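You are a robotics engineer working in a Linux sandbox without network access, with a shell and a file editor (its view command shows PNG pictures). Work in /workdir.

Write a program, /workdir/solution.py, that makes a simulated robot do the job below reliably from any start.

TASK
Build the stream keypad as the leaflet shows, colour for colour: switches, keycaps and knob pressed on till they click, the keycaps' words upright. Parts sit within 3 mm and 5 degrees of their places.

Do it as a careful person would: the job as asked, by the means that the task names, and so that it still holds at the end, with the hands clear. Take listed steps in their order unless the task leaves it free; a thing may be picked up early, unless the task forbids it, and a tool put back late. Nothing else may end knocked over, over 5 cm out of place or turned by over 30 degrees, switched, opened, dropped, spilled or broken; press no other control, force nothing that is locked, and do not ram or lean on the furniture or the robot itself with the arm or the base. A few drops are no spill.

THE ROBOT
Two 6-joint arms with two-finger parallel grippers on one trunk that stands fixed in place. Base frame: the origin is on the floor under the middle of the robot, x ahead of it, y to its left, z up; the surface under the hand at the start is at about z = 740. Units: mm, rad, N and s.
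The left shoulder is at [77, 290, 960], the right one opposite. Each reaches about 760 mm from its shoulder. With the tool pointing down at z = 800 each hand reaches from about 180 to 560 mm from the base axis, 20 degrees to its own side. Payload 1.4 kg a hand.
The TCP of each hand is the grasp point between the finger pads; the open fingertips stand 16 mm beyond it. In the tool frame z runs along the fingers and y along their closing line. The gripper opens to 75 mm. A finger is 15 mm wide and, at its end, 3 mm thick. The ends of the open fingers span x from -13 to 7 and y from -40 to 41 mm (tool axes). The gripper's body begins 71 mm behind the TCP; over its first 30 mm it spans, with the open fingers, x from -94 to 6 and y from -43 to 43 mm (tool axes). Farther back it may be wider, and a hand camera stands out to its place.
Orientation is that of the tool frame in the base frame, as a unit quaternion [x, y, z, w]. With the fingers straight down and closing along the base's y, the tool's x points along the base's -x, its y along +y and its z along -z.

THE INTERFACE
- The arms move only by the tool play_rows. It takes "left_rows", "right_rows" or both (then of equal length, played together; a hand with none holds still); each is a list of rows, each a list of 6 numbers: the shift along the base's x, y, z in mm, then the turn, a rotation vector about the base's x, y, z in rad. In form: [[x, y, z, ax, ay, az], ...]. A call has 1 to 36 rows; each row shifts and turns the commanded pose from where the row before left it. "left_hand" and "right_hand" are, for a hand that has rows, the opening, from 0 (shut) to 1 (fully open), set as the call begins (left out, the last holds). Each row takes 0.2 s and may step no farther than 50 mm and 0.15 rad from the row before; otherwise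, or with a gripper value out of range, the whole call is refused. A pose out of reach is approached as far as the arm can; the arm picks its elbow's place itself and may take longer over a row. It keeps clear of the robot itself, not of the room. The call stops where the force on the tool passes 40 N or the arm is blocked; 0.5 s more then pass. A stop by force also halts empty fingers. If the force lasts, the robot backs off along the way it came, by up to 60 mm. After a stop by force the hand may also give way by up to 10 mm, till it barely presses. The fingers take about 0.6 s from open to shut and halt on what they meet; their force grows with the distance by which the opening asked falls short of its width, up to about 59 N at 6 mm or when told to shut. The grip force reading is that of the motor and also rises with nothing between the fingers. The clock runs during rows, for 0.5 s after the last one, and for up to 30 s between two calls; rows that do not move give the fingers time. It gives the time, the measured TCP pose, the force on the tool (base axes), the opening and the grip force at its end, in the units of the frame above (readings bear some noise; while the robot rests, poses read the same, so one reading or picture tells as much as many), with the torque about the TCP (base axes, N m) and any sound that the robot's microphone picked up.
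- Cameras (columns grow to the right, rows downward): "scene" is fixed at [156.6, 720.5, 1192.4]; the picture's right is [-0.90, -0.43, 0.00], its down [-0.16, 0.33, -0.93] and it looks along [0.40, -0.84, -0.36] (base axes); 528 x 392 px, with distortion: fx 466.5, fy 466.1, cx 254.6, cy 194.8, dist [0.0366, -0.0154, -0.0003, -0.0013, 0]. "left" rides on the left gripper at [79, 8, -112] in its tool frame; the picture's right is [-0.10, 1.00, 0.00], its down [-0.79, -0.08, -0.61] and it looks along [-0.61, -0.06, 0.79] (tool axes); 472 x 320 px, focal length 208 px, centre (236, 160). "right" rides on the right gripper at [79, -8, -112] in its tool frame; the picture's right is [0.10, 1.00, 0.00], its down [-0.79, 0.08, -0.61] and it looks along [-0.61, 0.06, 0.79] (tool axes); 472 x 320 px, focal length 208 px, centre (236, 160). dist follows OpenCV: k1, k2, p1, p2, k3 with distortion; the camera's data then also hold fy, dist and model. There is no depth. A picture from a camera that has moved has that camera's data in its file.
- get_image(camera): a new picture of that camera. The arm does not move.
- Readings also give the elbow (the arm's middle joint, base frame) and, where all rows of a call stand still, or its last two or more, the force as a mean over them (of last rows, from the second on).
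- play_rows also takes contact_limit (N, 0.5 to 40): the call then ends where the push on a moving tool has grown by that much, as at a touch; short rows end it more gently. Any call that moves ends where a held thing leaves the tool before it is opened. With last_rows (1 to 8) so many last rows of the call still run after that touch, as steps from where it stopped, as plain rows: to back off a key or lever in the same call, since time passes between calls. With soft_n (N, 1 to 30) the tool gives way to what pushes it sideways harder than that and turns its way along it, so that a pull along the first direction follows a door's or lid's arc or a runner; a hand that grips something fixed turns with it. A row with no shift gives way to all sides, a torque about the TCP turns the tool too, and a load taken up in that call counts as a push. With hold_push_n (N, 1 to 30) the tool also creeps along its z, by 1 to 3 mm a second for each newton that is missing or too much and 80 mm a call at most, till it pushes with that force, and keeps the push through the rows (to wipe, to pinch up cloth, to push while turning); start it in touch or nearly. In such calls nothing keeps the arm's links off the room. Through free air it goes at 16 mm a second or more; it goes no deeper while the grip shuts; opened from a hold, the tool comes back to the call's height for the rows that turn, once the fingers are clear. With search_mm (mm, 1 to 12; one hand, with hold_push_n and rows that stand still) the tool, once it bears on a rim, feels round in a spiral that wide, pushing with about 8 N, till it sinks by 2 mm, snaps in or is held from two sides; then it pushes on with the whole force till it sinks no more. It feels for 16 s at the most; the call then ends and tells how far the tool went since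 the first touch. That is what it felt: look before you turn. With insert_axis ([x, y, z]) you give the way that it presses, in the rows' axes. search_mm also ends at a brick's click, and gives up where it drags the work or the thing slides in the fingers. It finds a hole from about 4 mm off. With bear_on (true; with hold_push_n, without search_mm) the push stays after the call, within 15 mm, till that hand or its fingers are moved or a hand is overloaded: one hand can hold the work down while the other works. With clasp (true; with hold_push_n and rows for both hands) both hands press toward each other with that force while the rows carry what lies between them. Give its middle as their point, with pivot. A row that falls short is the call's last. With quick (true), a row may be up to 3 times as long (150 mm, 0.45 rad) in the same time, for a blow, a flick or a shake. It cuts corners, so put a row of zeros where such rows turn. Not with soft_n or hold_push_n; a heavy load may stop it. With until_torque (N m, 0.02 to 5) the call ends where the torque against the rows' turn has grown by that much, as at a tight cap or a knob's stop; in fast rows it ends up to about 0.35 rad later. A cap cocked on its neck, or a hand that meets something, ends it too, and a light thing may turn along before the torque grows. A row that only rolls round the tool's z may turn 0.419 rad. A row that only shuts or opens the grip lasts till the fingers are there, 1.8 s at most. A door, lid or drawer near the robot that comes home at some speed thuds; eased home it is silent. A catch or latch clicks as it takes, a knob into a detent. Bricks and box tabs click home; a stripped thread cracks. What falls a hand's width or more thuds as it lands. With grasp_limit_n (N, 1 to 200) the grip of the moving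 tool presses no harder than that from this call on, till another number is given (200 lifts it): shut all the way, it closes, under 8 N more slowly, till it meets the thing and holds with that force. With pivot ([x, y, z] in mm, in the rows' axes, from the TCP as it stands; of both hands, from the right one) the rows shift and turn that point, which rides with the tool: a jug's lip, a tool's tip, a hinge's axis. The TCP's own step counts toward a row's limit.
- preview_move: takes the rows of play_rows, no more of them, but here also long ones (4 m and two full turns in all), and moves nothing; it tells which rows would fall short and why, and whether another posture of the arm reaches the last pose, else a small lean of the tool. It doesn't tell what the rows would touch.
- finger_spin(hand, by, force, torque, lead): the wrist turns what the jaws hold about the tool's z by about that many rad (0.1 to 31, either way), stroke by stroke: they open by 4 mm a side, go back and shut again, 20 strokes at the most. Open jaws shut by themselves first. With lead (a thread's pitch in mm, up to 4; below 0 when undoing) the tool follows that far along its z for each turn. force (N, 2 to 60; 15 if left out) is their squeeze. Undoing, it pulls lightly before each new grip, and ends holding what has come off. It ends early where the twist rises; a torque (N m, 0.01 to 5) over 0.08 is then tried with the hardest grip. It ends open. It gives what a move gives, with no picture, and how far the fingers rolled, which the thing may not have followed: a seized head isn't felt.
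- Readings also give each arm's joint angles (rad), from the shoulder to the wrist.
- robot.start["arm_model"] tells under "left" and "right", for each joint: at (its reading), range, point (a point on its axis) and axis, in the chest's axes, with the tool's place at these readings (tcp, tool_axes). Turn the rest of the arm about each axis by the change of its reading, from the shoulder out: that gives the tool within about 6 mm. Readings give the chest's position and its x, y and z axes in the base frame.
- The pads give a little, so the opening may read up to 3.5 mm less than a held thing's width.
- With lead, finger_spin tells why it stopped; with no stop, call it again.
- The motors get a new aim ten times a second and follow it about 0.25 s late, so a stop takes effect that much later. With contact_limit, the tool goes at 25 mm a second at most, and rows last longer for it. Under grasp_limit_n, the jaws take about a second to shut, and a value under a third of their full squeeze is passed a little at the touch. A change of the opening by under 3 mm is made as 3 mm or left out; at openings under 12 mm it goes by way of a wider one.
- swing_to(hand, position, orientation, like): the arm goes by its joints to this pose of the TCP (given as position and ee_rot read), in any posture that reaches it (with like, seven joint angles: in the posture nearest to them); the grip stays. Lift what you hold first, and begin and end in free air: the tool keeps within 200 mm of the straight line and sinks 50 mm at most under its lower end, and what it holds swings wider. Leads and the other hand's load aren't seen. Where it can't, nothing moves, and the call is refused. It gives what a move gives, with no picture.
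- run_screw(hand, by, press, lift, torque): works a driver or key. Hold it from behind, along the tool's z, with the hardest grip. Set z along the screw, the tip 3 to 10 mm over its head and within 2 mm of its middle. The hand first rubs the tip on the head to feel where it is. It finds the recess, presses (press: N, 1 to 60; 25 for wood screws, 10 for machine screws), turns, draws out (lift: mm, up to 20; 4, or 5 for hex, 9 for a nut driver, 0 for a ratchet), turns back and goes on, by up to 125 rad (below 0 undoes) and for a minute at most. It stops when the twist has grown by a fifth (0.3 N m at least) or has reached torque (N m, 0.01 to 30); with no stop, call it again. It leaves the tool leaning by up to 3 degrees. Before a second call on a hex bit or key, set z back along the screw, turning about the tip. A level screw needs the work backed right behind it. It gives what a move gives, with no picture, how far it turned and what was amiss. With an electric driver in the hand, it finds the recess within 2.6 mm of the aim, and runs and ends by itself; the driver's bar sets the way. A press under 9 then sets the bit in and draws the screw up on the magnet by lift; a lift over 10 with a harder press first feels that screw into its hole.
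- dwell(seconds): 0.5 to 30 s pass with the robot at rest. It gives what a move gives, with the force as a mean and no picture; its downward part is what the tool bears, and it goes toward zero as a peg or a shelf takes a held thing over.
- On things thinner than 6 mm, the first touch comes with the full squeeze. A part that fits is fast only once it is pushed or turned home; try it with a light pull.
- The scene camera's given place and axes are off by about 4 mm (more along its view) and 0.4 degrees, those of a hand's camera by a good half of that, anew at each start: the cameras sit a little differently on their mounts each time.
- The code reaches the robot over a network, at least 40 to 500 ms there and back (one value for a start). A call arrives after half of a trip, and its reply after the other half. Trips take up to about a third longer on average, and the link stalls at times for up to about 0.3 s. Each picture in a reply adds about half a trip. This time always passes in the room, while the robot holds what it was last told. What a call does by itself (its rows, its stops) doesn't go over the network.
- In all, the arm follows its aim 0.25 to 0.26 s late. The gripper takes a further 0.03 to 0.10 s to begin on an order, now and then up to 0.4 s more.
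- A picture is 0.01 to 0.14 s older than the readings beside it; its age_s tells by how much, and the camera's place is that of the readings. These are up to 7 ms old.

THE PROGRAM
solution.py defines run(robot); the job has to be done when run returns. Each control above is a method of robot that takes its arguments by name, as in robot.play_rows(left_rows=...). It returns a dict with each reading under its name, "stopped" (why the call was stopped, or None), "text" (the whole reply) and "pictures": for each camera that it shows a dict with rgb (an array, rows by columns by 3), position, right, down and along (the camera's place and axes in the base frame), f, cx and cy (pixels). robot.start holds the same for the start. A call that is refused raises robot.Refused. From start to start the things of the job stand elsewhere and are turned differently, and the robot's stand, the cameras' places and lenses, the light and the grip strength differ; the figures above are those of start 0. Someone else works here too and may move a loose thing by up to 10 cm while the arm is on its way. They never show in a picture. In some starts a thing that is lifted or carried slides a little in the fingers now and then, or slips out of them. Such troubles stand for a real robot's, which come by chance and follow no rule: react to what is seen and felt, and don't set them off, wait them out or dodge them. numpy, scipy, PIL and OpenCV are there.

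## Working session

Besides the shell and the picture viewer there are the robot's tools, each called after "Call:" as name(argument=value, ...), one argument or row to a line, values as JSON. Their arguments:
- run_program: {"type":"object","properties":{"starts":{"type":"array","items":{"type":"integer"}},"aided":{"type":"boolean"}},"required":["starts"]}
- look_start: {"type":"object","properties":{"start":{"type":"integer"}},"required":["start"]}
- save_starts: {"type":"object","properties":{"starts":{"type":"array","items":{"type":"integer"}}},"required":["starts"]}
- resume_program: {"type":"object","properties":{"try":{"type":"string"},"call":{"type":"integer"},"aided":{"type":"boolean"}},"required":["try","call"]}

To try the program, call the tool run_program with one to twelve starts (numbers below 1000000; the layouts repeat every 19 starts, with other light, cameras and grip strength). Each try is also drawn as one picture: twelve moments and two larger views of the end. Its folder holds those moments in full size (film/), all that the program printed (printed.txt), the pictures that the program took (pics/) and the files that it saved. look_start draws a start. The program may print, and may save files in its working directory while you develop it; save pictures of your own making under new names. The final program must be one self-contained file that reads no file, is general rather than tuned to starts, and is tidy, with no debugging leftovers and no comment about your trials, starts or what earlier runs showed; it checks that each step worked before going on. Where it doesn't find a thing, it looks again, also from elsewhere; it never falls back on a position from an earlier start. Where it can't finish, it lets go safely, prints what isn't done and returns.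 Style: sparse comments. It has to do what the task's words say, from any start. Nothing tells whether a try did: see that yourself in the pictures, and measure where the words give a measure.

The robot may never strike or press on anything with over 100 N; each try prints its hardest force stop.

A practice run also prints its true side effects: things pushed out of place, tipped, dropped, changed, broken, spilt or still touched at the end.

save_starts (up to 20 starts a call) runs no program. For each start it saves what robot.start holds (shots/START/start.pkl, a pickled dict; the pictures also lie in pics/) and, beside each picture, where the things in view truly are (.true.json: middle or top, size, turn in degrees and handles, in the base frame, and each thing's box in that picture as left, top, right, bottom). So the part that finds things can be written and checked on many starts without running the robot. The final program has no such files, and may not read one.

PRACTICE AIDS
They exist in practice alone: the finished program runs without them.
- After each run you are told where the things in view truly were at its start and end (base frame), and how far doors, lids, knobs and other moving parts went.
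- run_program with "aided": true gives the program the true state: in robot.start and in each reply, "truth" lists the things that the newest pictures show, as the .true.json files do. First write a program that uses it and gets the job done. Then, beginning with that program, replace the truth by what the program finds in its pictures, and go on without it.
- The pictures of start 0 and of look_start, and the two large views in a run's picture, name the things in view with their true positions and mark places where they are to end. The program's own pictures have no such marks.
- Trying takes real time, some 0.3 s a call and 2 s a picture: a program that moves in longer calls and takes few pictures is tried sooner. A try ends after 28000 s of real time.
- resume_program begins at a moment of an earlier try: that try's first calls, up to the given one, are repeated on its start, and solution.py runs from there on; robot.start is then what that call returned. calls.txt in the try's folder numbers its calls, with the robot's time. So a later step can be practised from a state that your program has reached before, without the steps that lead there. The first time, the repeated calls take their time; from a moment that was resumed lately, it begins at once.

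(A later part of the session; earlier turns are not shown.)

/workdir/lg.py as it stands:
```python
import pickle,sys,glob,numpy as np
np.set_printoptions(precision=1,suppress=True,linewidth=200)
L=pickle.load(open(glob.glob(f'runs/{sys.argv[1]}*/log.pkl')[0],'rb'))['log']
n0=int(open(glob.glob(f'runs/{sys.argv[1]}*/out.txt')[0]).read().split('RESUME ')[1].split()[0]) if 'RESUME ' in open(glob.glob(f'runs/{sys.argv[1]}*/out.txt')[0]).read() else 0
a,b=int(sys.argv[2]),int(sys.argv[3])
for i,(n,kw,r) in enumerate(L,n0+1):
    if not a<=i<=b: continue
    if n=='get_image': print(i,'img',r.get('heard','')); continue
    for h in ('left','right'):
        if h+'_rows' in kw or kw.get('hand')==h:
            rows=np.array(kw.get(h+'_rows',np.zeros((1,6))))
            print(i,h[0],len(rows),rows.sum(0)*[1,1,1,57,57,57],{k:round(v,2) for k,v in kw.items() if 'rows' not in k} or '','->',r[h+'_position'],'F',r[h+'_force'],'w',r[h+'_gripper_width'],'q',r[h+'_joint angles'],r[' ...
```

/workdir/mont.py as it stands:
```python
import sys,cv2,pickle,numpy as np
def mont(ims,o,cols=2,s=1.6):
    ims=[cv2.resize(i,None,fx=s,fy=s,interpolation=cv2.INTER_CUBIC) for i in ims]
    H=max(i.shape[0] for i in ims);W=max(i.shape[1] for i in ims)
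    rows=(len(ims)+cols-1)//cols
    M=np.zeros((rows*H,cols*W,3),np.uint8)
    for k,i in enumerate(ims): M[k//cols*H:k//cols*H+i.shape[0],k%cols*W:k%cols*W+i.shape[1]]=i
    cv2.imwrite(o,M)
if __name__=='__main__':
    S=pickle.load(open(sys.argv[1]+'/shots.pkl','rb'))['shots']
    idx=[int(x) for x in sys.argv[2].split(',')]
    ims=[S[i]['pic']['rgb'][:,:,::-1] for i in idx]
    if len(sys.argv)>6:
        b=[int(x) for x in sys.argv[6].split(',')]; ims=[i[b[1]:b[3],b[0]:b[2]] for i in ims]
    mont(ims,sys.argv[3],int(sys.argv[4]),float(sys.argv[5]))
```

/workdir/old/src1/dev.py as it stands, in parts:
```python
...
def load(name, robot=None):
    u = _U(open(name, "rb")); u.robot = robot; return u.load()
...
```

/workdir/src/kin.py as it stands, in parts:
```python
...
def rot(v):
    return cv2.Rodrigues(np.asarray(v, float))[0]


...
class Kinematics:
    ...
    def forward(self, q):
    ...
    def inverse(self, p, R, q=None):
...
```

```bash
cd /workdir && python3 lg.py 042_start12 404 417 | cut -c1-200; grep -n "STOP" runs/042_start*/out.txt | cut -c1-200; python3 - <<'E'
import pickle
L=pickle.load(open('/workdir/runs/042_start12/log.pkl','rb'))['log']
print([l for l in L[409][2]['text'].split('\n') if not l.startswith(('left_','right_','chest'))])
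E
```

```text
404 l 6 [ 22.4 -12.3  24.5  -2.7  -5.2   0.3]  -> [521.1, 38.4, 804.1] F [-5.6, 3.2, 8.0] w 13.0 q [0.562, 0.757, 0.0, 1.613, 0.119, 1.829, 0.438]  
405 l 4 [0. 0. 0. 0. 0. 0.] {'left_hand': 0.24} -> [522.5, 39.9, 806.8] F [0.4, 0.6, -0.6] w 17.9 q [0.559, 0.752, 0.0, 1.611, 0.122, 1.831, 0.436]  
406 l 9 [19.8 -1.4 67.8 -3.6 -6.9  0.9]  -> [524.4, 41.5, 823.8] F [0.8, -0.4, -1.8] w 17.9 q [0.557, 0.675, 0.0, 1.737, -0.04, 1.836, 0.436]  
407 img 
408 l 11 [ 56.7 163.8 -63.8   5.8  18.1  -7.4] {'left_hand': 0.8} -> [585.9, 209.1, 781.9] F [0.5, 0.0, 1.5] w 59.5 q [0.152, 0.915, 0.0, 1.337, 0.391, 1.513, 0.026]  
409 l 3 [-1.7 -7.3  4.3  2.7 -0.1 -1.3] {'left_hand': 0.8} -> [581.8, 199.1, 780.1] F [-4.8, 0.2, 0.2] w 59.5 q [0.18, 0.913, 0.0, 1.344, 0.391, 1.541, 0.014]  
410 l 3 [ 1.5  8.2  0.   0.1 -0.   0.7] {'left_hand': 0.8} -> [581.6, 203.1, 778.7] F [-4.6, 0.0, 0.7] w 59.5 q [0.175, 0.913, 0.0, 1.347, 0.389, 1.541, 0.009]  
411 l 3 [-1.7 -8.9 -0.  -0.1  0.1 -0.6] {'left_hand': 0.8} -> [580.4, 199.7, 778.2] F [-4.0, 1.8, -0.1] w 59.5 q [0.18, 0.913, 0.0, 1.351, 0.387, 1.541, 0.01]  
412 l 4 [0. 0. 0. 0. 0. 0.] {'left_hand': 0.87} -> [582.5, 199.2, 781.2] F [-4.1, 0.4, 0.8] w 65.5 q [0.18, 0.913, 0.0, 1.339, 0.396, 1.541, 0.01]  
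413 l 8 [ 2.9  1.5 35.4 -3.6 -7.1  0.6]  -> [582.5, 199.6, 799.5] F [2.7, 0.2, -1.5] w 65.5 q [0.175, 0.808, 0.0, 1.499, 0.236, 1.524, 0.017]  
414 l 9 [ -3.5  -0.3 -41.5   3.8   6.8  -0.8] {'left_hand': 0.8} -> [584.8, 199.5, 782.6] F [1.5, 0.8, 1.3] w 59.5 q [0.18, 0.915, 0.0, 1.332, 0.396, 1.543, 0.01]  
415 l 3 [2.1 7.  6.  0.1 0.3 0.7] {'left_hand': 0.8} -> [583.2, 203.0, 780.8] F [-4.2, 0.7, 0.8] w 59.5 q [0.175, 0.913, 0.0, 1.34, 0.393, 1.543, 0.009]  
416 l 3 [-1.5 -8.1 -0.  -0.1 -0.  -0.5] {'left_hand': 0.8} -> [581.5, 200.0, 779.0] F [-4.0, 0.2, 0.5] w 59.5 q [0.18, 0.913, 0.0, 1.349, 0.387, 1.541, 0.009]  
417 l 3 [ 1.1  5.8  0.  -0.1 -0.   0.9] {'left_hand': 0.8} -> [581.8, 202.1, 778.5] F [-3.8, 1.9, -0.1] w 59.5 q [0.176, 0.915, 0.0, 1.351, 0.386, 1.543, 0.009]  
runs/042_start0/out.txt:885:1300 STOP right stopped in row 1 (right hand): the force on the tool passed its limit at 40 N (the readings are from after the stop); the commanded pose is now the measured
runs/042_start12/out.txt:383:680 STOP right stopped in row 16 (right hand): the held thing left the tool; the commanded pose is now the measured one [-0.1  0.   0.7]
runs/042_start12/out.txt:559:1150 STOP right stopped in row 6 (right hand): the arm was blocked; the commanded pose is now the measured one [-1.1 -0.9 19.2]
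runs/042_start12/out.txt:631:1273 STOP left stopped in row 1 (left hand): the held thing left the tool; the commanded pose is now the measured one [-3.4  2.3  4.6]
runs/042_start2/out.txt:767:983 STOP right stopped in row 6 (right hand): the arm was blocked; the commanded pose is now the measured one [ 0.7  1.  20.1]
['time: 790.7', "left joints allow a turn about the tool's z of: [2.094, -2.094]"]
```

```bash
cd /workdir && cat > t14.py <<'E'
# commanded (sum of rows) minus measured joints, over time
from lib2 import *
run,hand,a,b,step=sys.argv[1],sys.argv[2],int(sys.argv[3]),int(sys.argv[4]),int(sys.argv[5])
L=pickle.load(open(f'runs/{run}/log.pkl','rb'))['log']; st=pickle.load(open('shots/%d/start.pkl'%(int(run.split('start')[1])%19),'rb'))
K=Kinematics(st['arm_model'][hand],np.array(st['chest position'])); q=np.array(st[hand+'_joint angles'])[K.use]; p,R,_=K.forward(q); k=0
for i,(n,kw,r) in enumerate(L,1):
    if n=='swing_to' and kw['hand']==hand: p,R=np.array(kw['position']),Rotation.from_quat(kw['orientation']).as_matrix()
    if hand+'_rows' not in kw: continue
    for row in kw[hand+'_rows']: p=p+row[:3]; R=rot(row[3:])@R
    q=np.array(r[hand+'_joint angles'])[K.use]
    if r['stopped']: p,R,_=K.forward(q)
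    extra=[l for l in r['text'].split('\n') if not l.startswith(('left','right','chest','time','heard'))]
    k+=1
    if a<=i<=b and (k%step==0 or extra): print(i,len(kw[hand+'_rows']),r[hand+'_position'],'cmd-meas',p-r[hand+'_position'],'dq',np.round((K.inverse(p,R,q)[0]-q)*1000).astype(int),r[hand+'_force'],str(extra)[:150] if extra else '')
E
python3 t14.py 042_start12 left 1 420 14 | cut -c1-260
```

```text
38 4 [629.3, 121.7, 797.5] cmd-meas [ -4.    2.8 -18.1] dq [-4 31  1 -6 -6 -2] [1.3, -1.0, 3.8] 
73 11 [710.4, 105.4, 796.5] cmd-meas [ -3.5   4.5 -20.5] dq [ -7  25  19 -22  -8 -10] [-0.7, 0.8, 1.6] 
96 12 [598.5, 67.5, 774.5] cmd-meas [ -3.    4.9 -18. ] dq [-6 36 -8 -3 -6 -6] [-7.2, 3.1, 3.3] 
162 14 [529.3, 216.9, 800.3] cmd-meas [-1.   1.1 -7.5] dq [  2  59 -92 106  14   6] [0.1, 0.9, 1.1] 
184 3 [528.6, 218.1, 786.2] cmd-meas [-0.4 -1.6 -3.5] dq [  10   64 -117  133   18    4] [-2.7, 1.2, 0.9] 
206 3 [528.6, 217.6, 786.4] cmd-meas [-0.5 -1.5 -3.7] dq [  10   62 -113  129   20    4] [-4.4, 1.9, 0.0] 
228 3 [527.6, 217.6, 784.5] cmd-meas [ 0.4 -1.4 -2. ] dq [  10   62 -125  140   20    1] [-1.6, 0.2, 0.2] 
250 12 [527.6, 219.7, 783.0] cmd-meas [-0.6  3.1 -6.7] dq [  -3   63 -102  114    2  -16] [0.4, -1.4, 1.7] 
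272 8 [483.5, 219.1, 789.0] cmd-meas [ 3.1 -0.7 11.9] dq [-11  15 -89 113 -30 -15] [2.0, -0.5, -2.5] 
294 4 [481.7, 220.1, 772.1] cmd-meas [ -5.2   4.2 -13.9] dq [-24  63 -69  85 -46 -15] [-1.1, 0.2, 0.4] 
316 11 [485.9, 220.9, 782.3] cmd-meas [-4.6  1.5 -9.5] dq [ 23  20 -15  34  66  -9] [0.2, -1.4, 1.9] 
338 4 [479.9, 224.9, 769.3] cmd-meas [ -3.1   0.4 -11.7] dq [-17  64 -70  70 -48 -17] [0.5, -1.4, 6.3] 
354 3 [447.2, 257.4, 782.8] cmd-meas [3.3 0.7 4.3] dq [  -1   36 -100  131    4   -8] [-1.0, -0.6, -1.0] 
377 9 [518.7, 32.1, 844.3] cmd-meas [ -1.8   1.2 -11.9] dq [  2  59 -94 122   9  14] [1.1, 0.4, 1.8] 
399 5 [525.6, 34.0, 813.7] cmd-meas [ 0.1 -5.3 13.1] dq [  5   2 -82 120 -12   8] [4.5, -1.8, -1.2] 
415 3 [583.2, 203.0, 780.8] cmd-meas [ 0.5  3.3 -0.9] dq [  14  132 -284  294   64  -12] [-4.2, 0.7, 0.8] 
```

```bash
cd /workdir && python3 t14.py 042_start12 left 138 160 1 | cut -c1-120; python3 t14.py 042_start12 left 398 408 1 | cut -c1-120;  awk '$1>=144 && $1<=156' runs/042_start12/out.txt | cut -c1-130
```

```text
398 4 [526.5, 37.0, 809.6] cmd-meas [ -7.6   8.7 -29.5] dq [ -8  84 -80 114  -5   0] [-2.3, -1.5, 7.3] 
399 5 [525.6, 34.0, 813.7] cmd-meas [ 0.1 -5.3 13.1] dq [  5   2 -82 120 -12   8] [4.5, -1.8, -1.2] 
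400 11 [522.9, 41.9, 805.7] cmd-meas [ -4.8   6.1 -25.8] dq [ -8  78 -76  98 -10  -4] [-3.3, 0.7, 8.7] 
401 6 [521.6, 41.3, 803.4] cmd-meas [-30.3  20.6 -53.8] dq [ -9 114 -59 165 -18  -5] [-2.2, 0.3, 14.1] 
403 6 [519.8, 38.5, 802.4] cmd-meas [-34.6  17.5 -55.2] dq [  3 127 -84 203  -9  17] [-5.3, 2.7, 13.2] 
404 6 [521.1, 38.4, 804.1] cmd-meas [-13.5   5.3 -32.4] dq [  2  95 -95 142  -7  15] [-5.6, 3.2, 8.0] 
405 4 [522.5, 39.9, 806.8] cmd-meas [-14.9   3.8 -35.1] dq [  5 100 -93 139  -9  17] [0.4, 0.6, -0.6] 
406 9 [524.4, 41.5, 823.8] cmd-meas [ 3.   0.8 15.7] dq [  -8   32 -197  287   -5   12] [0.8, -0.4, -1.8] 
408 11 [585.9, 209.1, 781.9] cmd-meas [-1.8 -3.  -6.2] dq [  21  129 -260  267   48  -15] [0.5, 0.0, 1.5] 
144   touch [0. 0.] [-1.2  0.9  5.2] [-5.2 -3.5  8. ] 13.5 {'board': (328, 256), 'case': (172, 161)} TRUE du -1 dv 3 h 5 yaw -90 t
147   landed [-0.   0.2  5.8] [-0.4  0.8  4.3]
149   touch [ 0.2 -0.2] [-0.4 -1.2  1.4] [-0.4  0.6  8.5] 13.5 {'board': (317, 247), 'case': (169, 158)} TRUE du 0 dv 1 h 1 yaw -9
150   press 7 [-0.2  0.2  9.7] 13.5 
151   press 13 [-4.1 -3.4 15.4] 13.5 
152   press 19 [-1.3 -1.  21. ] 13.5 snap
153   pressed [-0.5 -0.8  1.1] TRUE du 0 dv 1 h 0 yaw -91 tilt 0
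156 MOUNTED red switch snap TRUE du 0 dv 1 h 0 yaw -91 tilt 0
156 CKPT redswitch 156 cpu 27
```

```bash
cd /workdir && f() { echo "-- $1"; awk -v a=$2 -v b=$3 '$1>=a && $1<=b' runs/042_start$1/out.txt | grep -v "hover\|refit" | sed 's/ \[.    .*//; s/  */ /g' | cut -c1-${4:-150}; }; f 12 672 700; f 12 1146 1169;  f 12 1268 1285; f 0 1290 1304; grep -B8 "missed its post" runs/042_start0/out.txt | cut -c1-140; grep -B4 -A3 "plate is no" runs/042_start2/out.txt | cut -c1-140
```

```text
-- 12
673 track [-0.1 -0.1 0. ] -0.7 area 154 [(147, 119), (39, 33)] | ERR [ 1.3 -0.9] dyaw -2 tilt 0/0
675 track [-0. -0.1 0. ] 1.9 area 151 [(148, 121), (37, 29)] | ERR [ 1.2 -1. ] dyaw 0 tilt 0/0
676 at part [-2.5 1.7 -0.8] [-1.5 -0.3 2.4]
677 gripped 14.3 [-1.5 -1. 2.9]
678 track [-2.5 0.3 0. ] 0.4 area 47 [(124, 91), (34, 25)] | ERR [ 0.8 -1.7] dyaw 2 tilt 0/1
678 hold [ 6.7 -0.2 20.5] planned [ 5.9 0. 22.1] turn [ 0.8 0.7 -0.4] {'board': (124, 91), 'case': (34, 25)}
678 lost purple [387.7 88.2 740. ]
680 STOP right stopped in row 16 (right hand): the held thing left the tool; the commanded pose is now the measured one [-0.1 0. 0.7]
680 TROUBLE something slipped out of the right hand
682 search purple [455. 27. 0.]
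691 search purple [347. 72. 0.]
693 search purple [575. 45. 0.]
697 TROUBLE the left arm does not get to [546. 41. 846.]
699 search purple [455. 27. 0.]
-- 12
1147 touch [-0.2 -0.6] [-0.1 0.8 0.4] [0. 0.3 7.1] 13.5 {'board': (216, 149), 'case': (159, 117)} TRUE du 1 dv 1 h 1 yaw -180 tilt 2 
1148 press 7 [-2.5 -2.1 7.2] 13.5 
1149 press 13 [-1.9 -1.5 13.6] 13.5 
1150 STOP right stopped in row 6 (right hand): the arm was blocked; the commanded pose is now the measured one [-1.1 -0.9 19.2]
1150 press 19 [-1.1 -0.9 19.2] 13.5 
1150 pressed [-0.5 1.3 1.2] TRUE du 1 dv 1 h 1 yaw -180 tilt 2
1165 press 8 [-1. -0.6 9.5] 7.0 
1166 press 14 [ 1.1 0.8 16.7] 7.0 
1167 press 20 [-3.5 -1.3 21.3] 7.0 snap
1169 MOUNTED orange switch snap TRUE du 1 dv 1 h 0 yaw -180 tilt 0
1169 CKPT orangeswitch 1169 cpu 164
-- 12
1269 track [ 5.2 -1.3 0. ] 11.2 area 153 [0. 0. 0. 0.] [(0, 0), (0, 0)] | ERR [ 13.4 -10.1] dyaw 28 tilt 0/0
1270 at part [-1.1 -1.6 2.3] [-8.8 3.9 12. ]
1271 gripped 14.8 [-8.7 5.2 11.9]
1272 track [-2.7 0.3 0. ] -0.2 area 168 [0. 0. 0. 0.] [(0, 0), (0, 0)] | ERR [12.7 -7.7] dyaw 14 tilt 0/2
1272 hold [ 9.1 0.3 19.8] planned [ 0.9 -0. 21.3] turn [-1.7 11.1 1. ] {'board': (0, 0), 'case': (0, 0)}
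1272 lost green [448.5 -91.9 740. ]
1273 STOP left stopped in row 1 (left hand): the held thing left the tool; the commanded pose is now the measured one [-3.4 2.3 4.6]
1273 TROUBLE something slipped out of the left hand
1275 search green [449. -90. 0.]
1280 lost red [ 425. -174. 740.]
1280 noted green [416. -87. 0.] 0.61
1282 seen green keycap right [419. -87.5 740. ] areas [332.] margin 223 [ 2.2 0. 0.2 -0. ] | ERR [0. 0.9] dyaw -0 tilt 0/0
1284 seen green keycap right [419.4 -87.8 740. ] areas [340. 271.] margin 200 [ 4.4 0. 0.3 -0. ] | ERR [0.5 0.6] dyaw -0 tilt 0/0
1284 noted teal [ 551. -228. 0.] 0.46
1284 plan green keycap cost 0.6 left direct opening 27.5 hold [ 2.7 0. 18.4] tool z [ 0.2 -0.2 -1. ] yaw -39
-- 0
1290 track [0.3 0.1 0. ] 0.5 area 161 [(134, 117), (18, 9)] | ERR [-0. -0.3] dyaw 0 tilt 0/0
1292 track [ 0.1 -0.2 0. ] 0.0 area 155 [(117, 102), (14, 4)] | ERR [-0. -0.5] dyaw 0 tilt 0/0
1294 track [0.1 0.1 0. ] -0.7 area 164 [(126, 114), (17, 7)] | ERR [ 0.1 -0.4] dyaw -0 tilt 0/0
1296 track [-0.3 -0.2 0. ] 0.2 area 167 [(129, 119), (17, 7)] | ERR [-0.2 -0.5] dyaw -0 tilt 0/0
1298 track [ 0. -0. 0.] 0.1 area 164 [(129, 112), (18, 8)] | ERR [-0.2 -0.5] dyaw -0 tilt 0/0
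1299 at part [-1.5 4.5 3.6] [-0.3 1.3 1. ]
1300 STOP right stopped in row 1 (right hand): the force on the tool passed its limit at 40 N (the readings are from after the stop); the commanded po
1300 gripped 3.6 [-0.5 0.5 5.8]
1300 TROUBLE the fingers missed the green switch
67   hover 12 [ 2.7 -0.7  3.6] [-0.6 -0.3  2.4]
69 post 4.3 [1.8 0.7 0.5] [-1.3 -0.   2.7]
73   hover 18 [-1.5 -2.2 -9.5] [1.2 1.9 1.8]
75   hover 12 [1.7 0.1 1.2] [0.5 0.2 1. ]
77   hover 12 [ -3.5  -0.5 -10.2] [ 2.4  1.4 -0.2]
79   hover 12 [1.3 0.5 4.6] [1.2 1.4 1.7]
81   hover 12 [-4.7 -2.  -9.4] [-0.5  0.3  1.2]
83 post 0.0 [ 3.5  0.8 10.1] [-1.6 -0.2  1.3]
83 TROUBLE the right hand missed its post on the case ['    self.drag_case(goal)', '    raise Trouble("the %s hand missed its post on the ca
220   held plate [ 2.5  0.1 17.5] 0.60 gaps [ 0.1  0.4 11.2  0.1  0.1 11.6] [([521.0, 79.0, 783.0], -88.0, 2)]
220   hover 11 [ 0.1 -0.   0.4] [ 0.1 -0.4  0.4]
223   held plate [ 3.6  0.1 17.1] 0.51 gaps [-0.5 -2.1  8.  -0.5  1.3  6.6] [([522.0, 79.0, 779.0], -88.0, 2)]
229   plate 0.06 [-0.  -1.3 -1.4] [-0.8 -0.5  0.3] {'board': (336, 322), 'case': (123, 70)}
229 TROUBLE the plate is no longer where it was ['    bench.track_plate(bench.overview(bench.on_case(ROW)[0]))', '    raise Trouble("the pla
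233 find plate 0.58 [513.1  80.4 775.1] [  0.   -0.  -89.3] False [([513.0, 81.0, 776.0], -89.0, 21)]
235   plate 0.65 [ 0.1 -0.2 -1.5] [-0.1 -7.1 -0.1] {'board': (337, 325), 'case': (80, 64)}
235 plate gaps [-2.6 -9.   4.2 -2.6 -9.3  4.7] [([513.0, 81.0, 776.0], -89.0, 21)] [([523.0, 62.0, 766.0], -89.0, 0)]
```

```bash
cd /workdir && cat order.txt && wc -l *.py | tail -50 && cat build.sh && cat arm.py
```

```text
kin cam edges arm flat solid word bench plan scout job dev
    16 data.py
     8 ed.py
    31 fake.py
    25 lay.py
    12 lg.py
    21 lib.py
    54 lib2.py
     2 m1.py
    15 mont.py
     4 ov.py
    11 pics.py
    21 replay.py
  2006 solution.py
    12 t10.py
    10 t11.py
     9 t12.py
    15 t13.py
    14 t14.py
    17 t3.py
    16 t4.py
    19 t5.py
    24 t6.py
    18 t7.py
    15 t8.py
    25 t9.py
    78 x1.py
    10 x2.py
  2508 total
#!/bin/bash
cd /workdir; cat $(for f in $(cat order.txt); do echo src/$f.py; done) $1 > solution.py; python3 -m py_compile solution.pycat: arm.py: No such file or directory
```

```bash
cd /workdir && cat job.py
```

```text
cat: job.py: No such file or directory
```

```bash
cd /workdir && wc -l src/* && cat src/kin.py src/arm.py
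```

```text
   269 src/arm.py
   254 src/bench.py
    26 src/cam.py
    97 src/dev.py
   127 src/edges.py
   131 src/flat.py
   365 src/job.py
    83 src/kin.py
   183 src/plan.py
   187 src/scout.py
    45 src/scout0.py
   224 src/solid.py
    59 src/word.py
  2050 total
from contextlib import suppress
from functools import lru_cache
from itertools import product

import numpy as np
import cv2
from scipy.ndimage import gaussian_filter1d, maximum_filter1d
from scipy.optimize import least_squares
from scipy.spatial.transform import Rotation

UP = np.array([0, 0, 1.0])
DEG = np.pi / 180


def rot(v):
    return cv2.Rodrigues(np.asarray(v, float))[0]


def rotvec(R):
    axis = np.array([R[2, 1] - R[1, 2], R[0, 2] - R[2, 0], R[1, 0] - R[0, 1]]) / 2
    sine, cosine = np.linalg.norm(axis), (np.trace(R) - 1) / 2
    return axis * np.arctan2(sine, cosine) / (sine + 1e-12) if cosine > -0.9 else Rotation.from_matrix(R).as_rotvec()


def wrap(angle):
    return (angle + np.pi) % (2 * np.pi) - np.pi


def heading(v):
    return np.arctan2(v[1], v[0])


def unit(v):
    return v / (np.linalg.norm(v) + 1e-12)


def tool_axes(yaw, lean=0.0):
    """Fingers down, camera toward the robot; then leaning away from the camera and turned about z."""
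    return rot([0, 0, yaw]) @ rot([0, -lean, 0]) @ np.diag([-1.0, 1.0, -1.0])


class Kinematics:
    def __init__(self, model, chest):
        use = [i for i, r in enumerate(model["range"]) if r[1] > r[0]]
        self.use = use
        self.at = np.array(model["at"])[use]
        self.lo, self.hi = np.array(model["range"])[use].T
        self.point = np.array(model["point"])[use] + chest
        self.axis = np.array(model["axis"])[use]
        self.axis /= np.linalg.norm(self.axis, axis=1)[:, None]
        self.tcp = np.array(model["tcp"]) + chest
        u, _, vt = np.linalg.svd(np.array(model["tool_axes"]).T)
        self.axes = u @ vt

    def forward(self, q):
        R, t = np.eye(3), np.zeros(3)
        points, axes = [], []
        for p, a, d in zip(self.point, self.axis, q - self.at):
            points.append(R @ p + t)
            axes.append(R @ a)
            S = rot(a * d)
            t = t + R @ (p - S @ p)
            R = R @ S
        tcp = R @ self.tcp + t
        axes = np.array(axes)
        J = np.vstack([np.cross(axes, tcp - np.array(points)).T, axes.T])
        return tcp, R @ self.axes, J

    def inverse(self, p, R, q=None):
        q = self.at.copy() if q is None else np.array(q, float)
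        w = np.array([1, 1, 1, 200, 200, 200.0])
        misses = [np.inf] * 4
        for _ in range(60):
            p0, R0, J = self.forward(q)
            e = np.r_[p - p0, rotvec(R @ R0.T)] * w
            misses.append(np.linalg.norm(e))
            if misses[-1] < 0.05 or misses[-1] > 0.97 * misses[-5]:
                break
            J = J * w[:, None]
            dq = np.linalg.solve(J.T @ J + 20 * np.eye(6), J.T @ e)
            dq *= min(1, 0.4 / np.abs(dq).max())
            q = np.clip(q + dq, self.lo, self.hi)
        return q, misses[-1]


class Belief:
    """One Gaussian over the arms' errors and the places of the flat things."""

    def __init__(self):
        self.slot, self.mean, self.cov = {}, np.zeros(0), np.zeros((0, 0))

    def reset(self, name, mean, sigma):
        if name not in self.slot:
            n, k = len(self.mean), len(sigma)
            self.slot[name] = slice(n, n + k)
            self.mean, self.cov = np.pad(self.mean, (0, k)), np.pad(self.cov, (0, k))
        self.fade(name, 0, sigma)
        self.mean[self.slot[name]] = mean

    def fade(self, name, keep, sigma):
        s, scale = self.slot[name], np.ones(len(self.mean))
        scale[s] = keep
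        self.mean *= scale
        self.cov *= np.outer(scale, scale)
        self.cov[s, s] += np.diag(np.square(sigma))

    def __getitem__(self, name):
        return self.mean[self.slot[name]]


class Trouble(Exception):
    """A step did not work."""


class Hold:
    """How a thing with these points sits in a hand, in the tool's axes."""

    def __init__(self, tool, p, R, points, width=0.0, part=None):
        self.p, self.R, self.width, self.part = (p - tool[0]) @ tool[1], tool[1].T @ R, width, part
        self.points = points @ self.R.T + self.p

    def thing(self, p, R):
        return p + R @ self.p, R @ self.R

    def tool(self, p, R):
        return p - R @ self.R.T @ self.p, R @ self.R.T


class Arm:
    """One arm. Its errors are six joint offsets, a tool shift, the sag of four joints and the slack of three."""
    ERRORS = np.r_[0.02, 0.02, 0.03, 0.04, 0.04, 0.07, [1.5] * 3, 0.01, 0.02, 0.01, 0.02, [0.001] * 3]
    SLACK, LOOSE = np.array([0.003, 0.0015, 0.0012]), [0, 4, 5]
    PLAY = np.array([0.002, 0.003, 0.004, 0.004, 0.004, 0.005])
    FRICTION, LOADED = np.array([7, 1, 0, 6.4, 9, 12]) / 1e3, np.array([0, 57, 45, 200, 0, 0]) / 1e6
    STIFFNESS = np.array([80, 80, 80, 10, 10, 10]) * 1e3

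    def __init__(self, name, robot, belief):
        self.name, self.robot, self.belief = name, robot, belief
        self.side = 1 if name == "left" else -1
        start = robot.start
        self.kin = Kinematics(start["arm_model"][name], np.array(start["chest position"]))
        belief.reset(name, np.r_[np.zeros(13), self.SLACK], self.ERRORS)
        belief.reset(name + " play", 0, self.PLAY)
        self.q, self.hold, self.heard, self.parked, self.adrift = self.kin.at.copy(), None, "", False, False
        self.take(start)
        self.aim, self.lead, self.bias, self.strain = self.q.copy(), np.zeros(6), np.zeros(6), np.zeros(3)
        view = View(start["pictures"][name])
        p, R = self.sent = self.kin.forward(self.q)[:2]
        self.mount_at, self.mount_axes = R.T @ (view.at - p), R.T @ view.axes

    def take(self, reply):
        """Keeps the readings; the tool's position refines the coarser joint angles."""
        q = np.array(reply[self.name + "_joint angles"])[self.kin.use]
        p, _, J = self.kin.forward(q)
        J = J[:3]
        miss = np.array(reply[self.name + "_position"]) - p
        q = q + J.T @ np.linalg.solve(J @ J.T + np.eye(3) * (0.06 / 0.0004) ** 2, miss)
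        keep = np.exp(-np.abs(q - self.q).sum() / 0.6)
        self.belief.fade(self.name + " play", keep, self.PLAY * np.sqrt(1 - keep ** 2))
        self.q, self.reply = q, reply
        self.heard += reply.get("heard") or ""
        self.width = reply[self.name + "_gripper_width"]
        self.force = np.array(reply.get(self.name + "_mean force", reply[self.name + "_force"]))

    def levers(self, q):
        """The arm of the gripper's weight about each joint."""
        _, R, J = self.kin.forward(q)
        return -(J[:3].T + np.cross(J[3:].T, R @ [-44, 0, -130]))[:, 2]

    def model(self, q, strain):
        """The true pose at these readings, its Jacobian, and its rate with the arm's errors."""
        e, slack = self.belief[self.name], -np.tanh(strain / 0.004)
        lever = self.levers(q)[1:5] / 300
        q = q + e[:6] + np.r_[0, e[9:13] * lever, 0] + self.belief[self.name + " play"]
        q[self.LOOSE] += e[13:] * slack
        p, R, J = self.kin.forward(q)
        rate = np.c_[J, np.r_[R, np.zeros((3, 3))], J[:, 1:5] * lever, J[:, self.LOOSE] * slack]
        return p + R @ e[6:9], R, J, rate

    def pose(self):
        return self.model(self.q, self.strain)[:2]

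    def joints(self, p, R, near=None, strain=np.zeros(3)):
        """The readings at which the tool truly has this pose."""
        q = self.q if near is None else near
        for _ in range(3):
            p1, R1, _ = self.kin.forward(q)
            p2, R2 = self.model(q, strain)[:2]
            q, miss = self.kin.inverse(p + p1 - p2, R1 @ R2.T @ R, q)
        if miss > 0.5:
            raise Trouble("the %s arm does not reach %s" % (self.name, np.round(p)))
        return q

    def bearing(self, p):
        return heading(p - self.kin.point[0])

    def radius(self, p):
        return np.linalg.norm((p - self.kin.point[0])[:2])

    def seed(self, p):
        return np.r_[-self.bearing(p), 1.2, 1.5, 0.8, np.pi / 2, 0]

    def effort(self, p, R):
        """How awkward this pose is: it grows near the joints' ends and with a straight elbow."""
        try:
            q = self.joints(p, R, self.seed(p))
        except Trouble:
            return np.inf
        spare = np.minimum(q - self.kin.lo, self.kin.hi - q)
        if spare.min() < 0.04 or stand_gap(p, R) < 8:
            return np.inf
        return 4 * np.maximum(0.25 - spare, 0).sum() + 3 * max(0.75 - spare[2], 0) ** 2 + 0.15 * abs(q[4] - np.pi / 2)

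    def rows(self, aims):
        """Turns joint aims into rows of the tool; what rounding leaves over goes into the next row."""
        rows, band = [], self.FRICTION[self.LOOSE] + self.SLACK
        p0, R0 = self.sent
        for q in aims:
            p, R, _ = self.kin.forward(q)
            for left in range(int(max(np.linalg.norm(p - p0) / 49, np.linalg.norm(rotvec(R @ R0.T)) / 0.145)) + 1, 0, -1):
                shift, turn = np.round((p - p0) / left, 1), np.round(rotvec(R @ R0.T) / left, 3)
                rows.append([*shift.tolist(), *turn.tolist()])
                p0, R0 = p0 + shift, rot(turn) @ R0
            self.strain = np.clip(self.strain + (q - self.aim)[self.LOOSE], -band, band)
            self.aim = q
        self.sent = p0, R0
        return rows

    def answer(self, reply):
        """Takes the reply to a move, and tells whether the move ran through."""
        self.take(reply)
        self.parked = False
        if reply["stopped"]:
            dbg("STOP", self.name, reply["stopped"], self.force)
            self.aim, self.lead, self.sent = self.q.copy(), np.zeros(6), self.kin.forward(self.q)[:2]
            self.adrift = True
        if self.hold and (self.width < self.hold.width - 4 or "left the tool" in (reply["stopped"] or "")):
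            self.hold = None
            raise Trouble("something slipped out of the %s hand" % self.name)
        return not reply["stopped"]

    def resume(self):
        """After a stop the commanded pose is unknown; a swing to where the tool is sets it again."""
        p, R = self.sent = self.kin.forward(self.q)[:2]
        self.aim, self.lead, self.adrift = self.q.copy(), np.zeros(6), False
        self.answer(self.robot.swing_to(hand=self.name, position=p.tolist(), orientation=Rotation.from_matrix(R).as_quat().tolist(),
                                        like=self.reply[self.name + "_joint angles"]))

    def clicked(self):
        return self.heard.rfind("snap") > self.heard.rfind("pop")

    def play(self, aims, opening=None, **options):
        rows = self.rows(aims)
        if opening is not None:
            options[self.name + "_hand"] = float(np.clip(opening / 75, 0, 1))
        return all(self.answer(self.robot.play_rows(**{self.name + "_rows": rows[i:i + 36]}, **options))
                   for i in range(0, len(rows), 36))

    def line(self, *poses, step=40):
        """Joint readings along straight lines through these poses."""
        (p0, R0), path = self.pose(), [self.q]
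        for p, R in poses:
            w = rotvec(R @ R0.T)
            n = int(max(np.linalg.norm(p - p0) / step, np.linalg.norm(w) / (step * 0.0033))) + 1
            for t in np.arange(1, n + 1) / n:
                path.append(self.joints(p0 + t * (p - p0), rot(t * w) @ R0, path[-1]))
            p0, R0 = np.array(p, float), R
        return path

    def aims(self, path):
        """Each joint's aim leads by its friction; the last step is eased."""
        path, aims = list(path), []
        path[-1:] = [path[-1] + (path[-2] - path[-1]) * k for k in (0.3, 0.08, 0)]
        for a, b in zip(path, path[1:]):
            self.lead = np.clip(self.lead + (b - a) / 0.001, -1, 1)
            aims.append(b + self.lead * (self.FRICTION + self.LOADED * np.abs(self.levers(b))) + self.bias)
        return aims

    def follow(self, path, **options):
        return self.play(self.aims(path), **options)

    def go(self, p, R, path=None, within=6, **options):
        """Moves through free air, and once more if it ends too far off."""
        for k in range(4):
            path = path or self.line((p, R))
            if not self.follow(path, **options):
                raise Trouble("the %s arm was stopped on its way" % self.name)
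            if np.linalg.norm(self.pose()[0] - p) < within + 4 * k:
                return
            path, self.bias = None, np.clip(self.bias + 0.6 * (path[-1] - self.q), -0.03, 0.03)
        raise Trouble("the %s arm does not get to %s" % (self.name, np.round(p)))

    def lift(self, rise, step=5, **options):
        p, R = self.pose()
        return self.follow(self.line((p + rise * UP, R), step=step), **options)

    def land(self, p, R, rise=16, learn=0.6, **options):
        """Comes down to a pose in the same way each time, so that what it misses by can be taken off next time."""
        strain = -np.ones(3) * 0.008
        q = self.joints(p, R, strain=strain)
        top = self.joints(p + rise * UP, R, q, strain)
        side = np.array([0.01, 0, 0, 0, 0.012, 0.02])
        down = [q + (top - q) * k for k in (1, 0.7, 0.45, 0.22, 0)]
        done = self.follow([self.q, top, top + side, top + side, top + side / 3] + down, **options)
        if done:
            self.bias = np.clip(self.bias + learn * (not self.adrift) * (q - self.q), -0.03, 0.03)
        return done

    def push(self, force, rest, rows=4, stay=2):
        """Bears down with about this force by aiming the soft joints beyond the aim at which they rest."""
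        aim = rest - force * self.model(self.q, self.strain)[2][2] / self.STIFFNESS
        return self.play([self.aim + (aim - self.aim) * k / rows for k in range(1, rows + 1)] + [aim] * stay)

    def grip(self, opening, **options):
        return self.play([self.aim] * 4, opening, **options)

    def look(self):
        reply = self.robot.get_image(camera=self.name)
        view = View(reply["pictures"][self.name])
        self.heard += reply.get("heard") or ""
        self.belief.fade(self.name + " play", 1, self.PLAY / 2)
        view.arm, view.q, view.strain, view.width = self, self.q, self.strain, self.width
        self.place_camera(view)
        view.fingers = cover(view, [h @ view.R.T + view.p for h in finger_hulls(self.width)], 1)
        view.fingers[218:] = 255
        load = [self.hold.points @ view.R.T + view.p] if self.hold else []
        view.gripper = cv2.dilate(view.fingers | cover(view, load), np.ones((7, 7), np.uint8))
        return view

    def fit_mount(self, views):
        """Finds where the camera sits from the outline of the open fingers."""
        given, blank = self.mount_at.copy(), np.zeros_like(views[0].gripper)
        for reach in (7, 5, 3, 2):
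            found = []
            for view in views:
                view.at, view.axes = self.mount_at, self.mount_axes
                edges = finger_edges(view.width)
                found.append((view, edges[:, :3], *find_edges(view, edges, reach, blank)[:3]))

            def misses(at):
                out = [(at - given) / 2.5]
                for view, points, pixels, normal, weight in found:
                    view.at = at
                    out.append(((view.pixel(points) - pixels) * normal).sum(1) * np.sqrt(weight))
                return np.concatenate(out)

            self.mount_at = least_squares(misses, self.mount_at, loss="cauchy", f_scale=reach / 2).x

    def place_camera(self, view):
        view.p, view.R, J, rate = self.model(view.q, view.strain)
        view.at, view.axes = view.p + view.R @ self.mount_at, view.R @ self.mount_axes
        return np.c_[rate, J]
```

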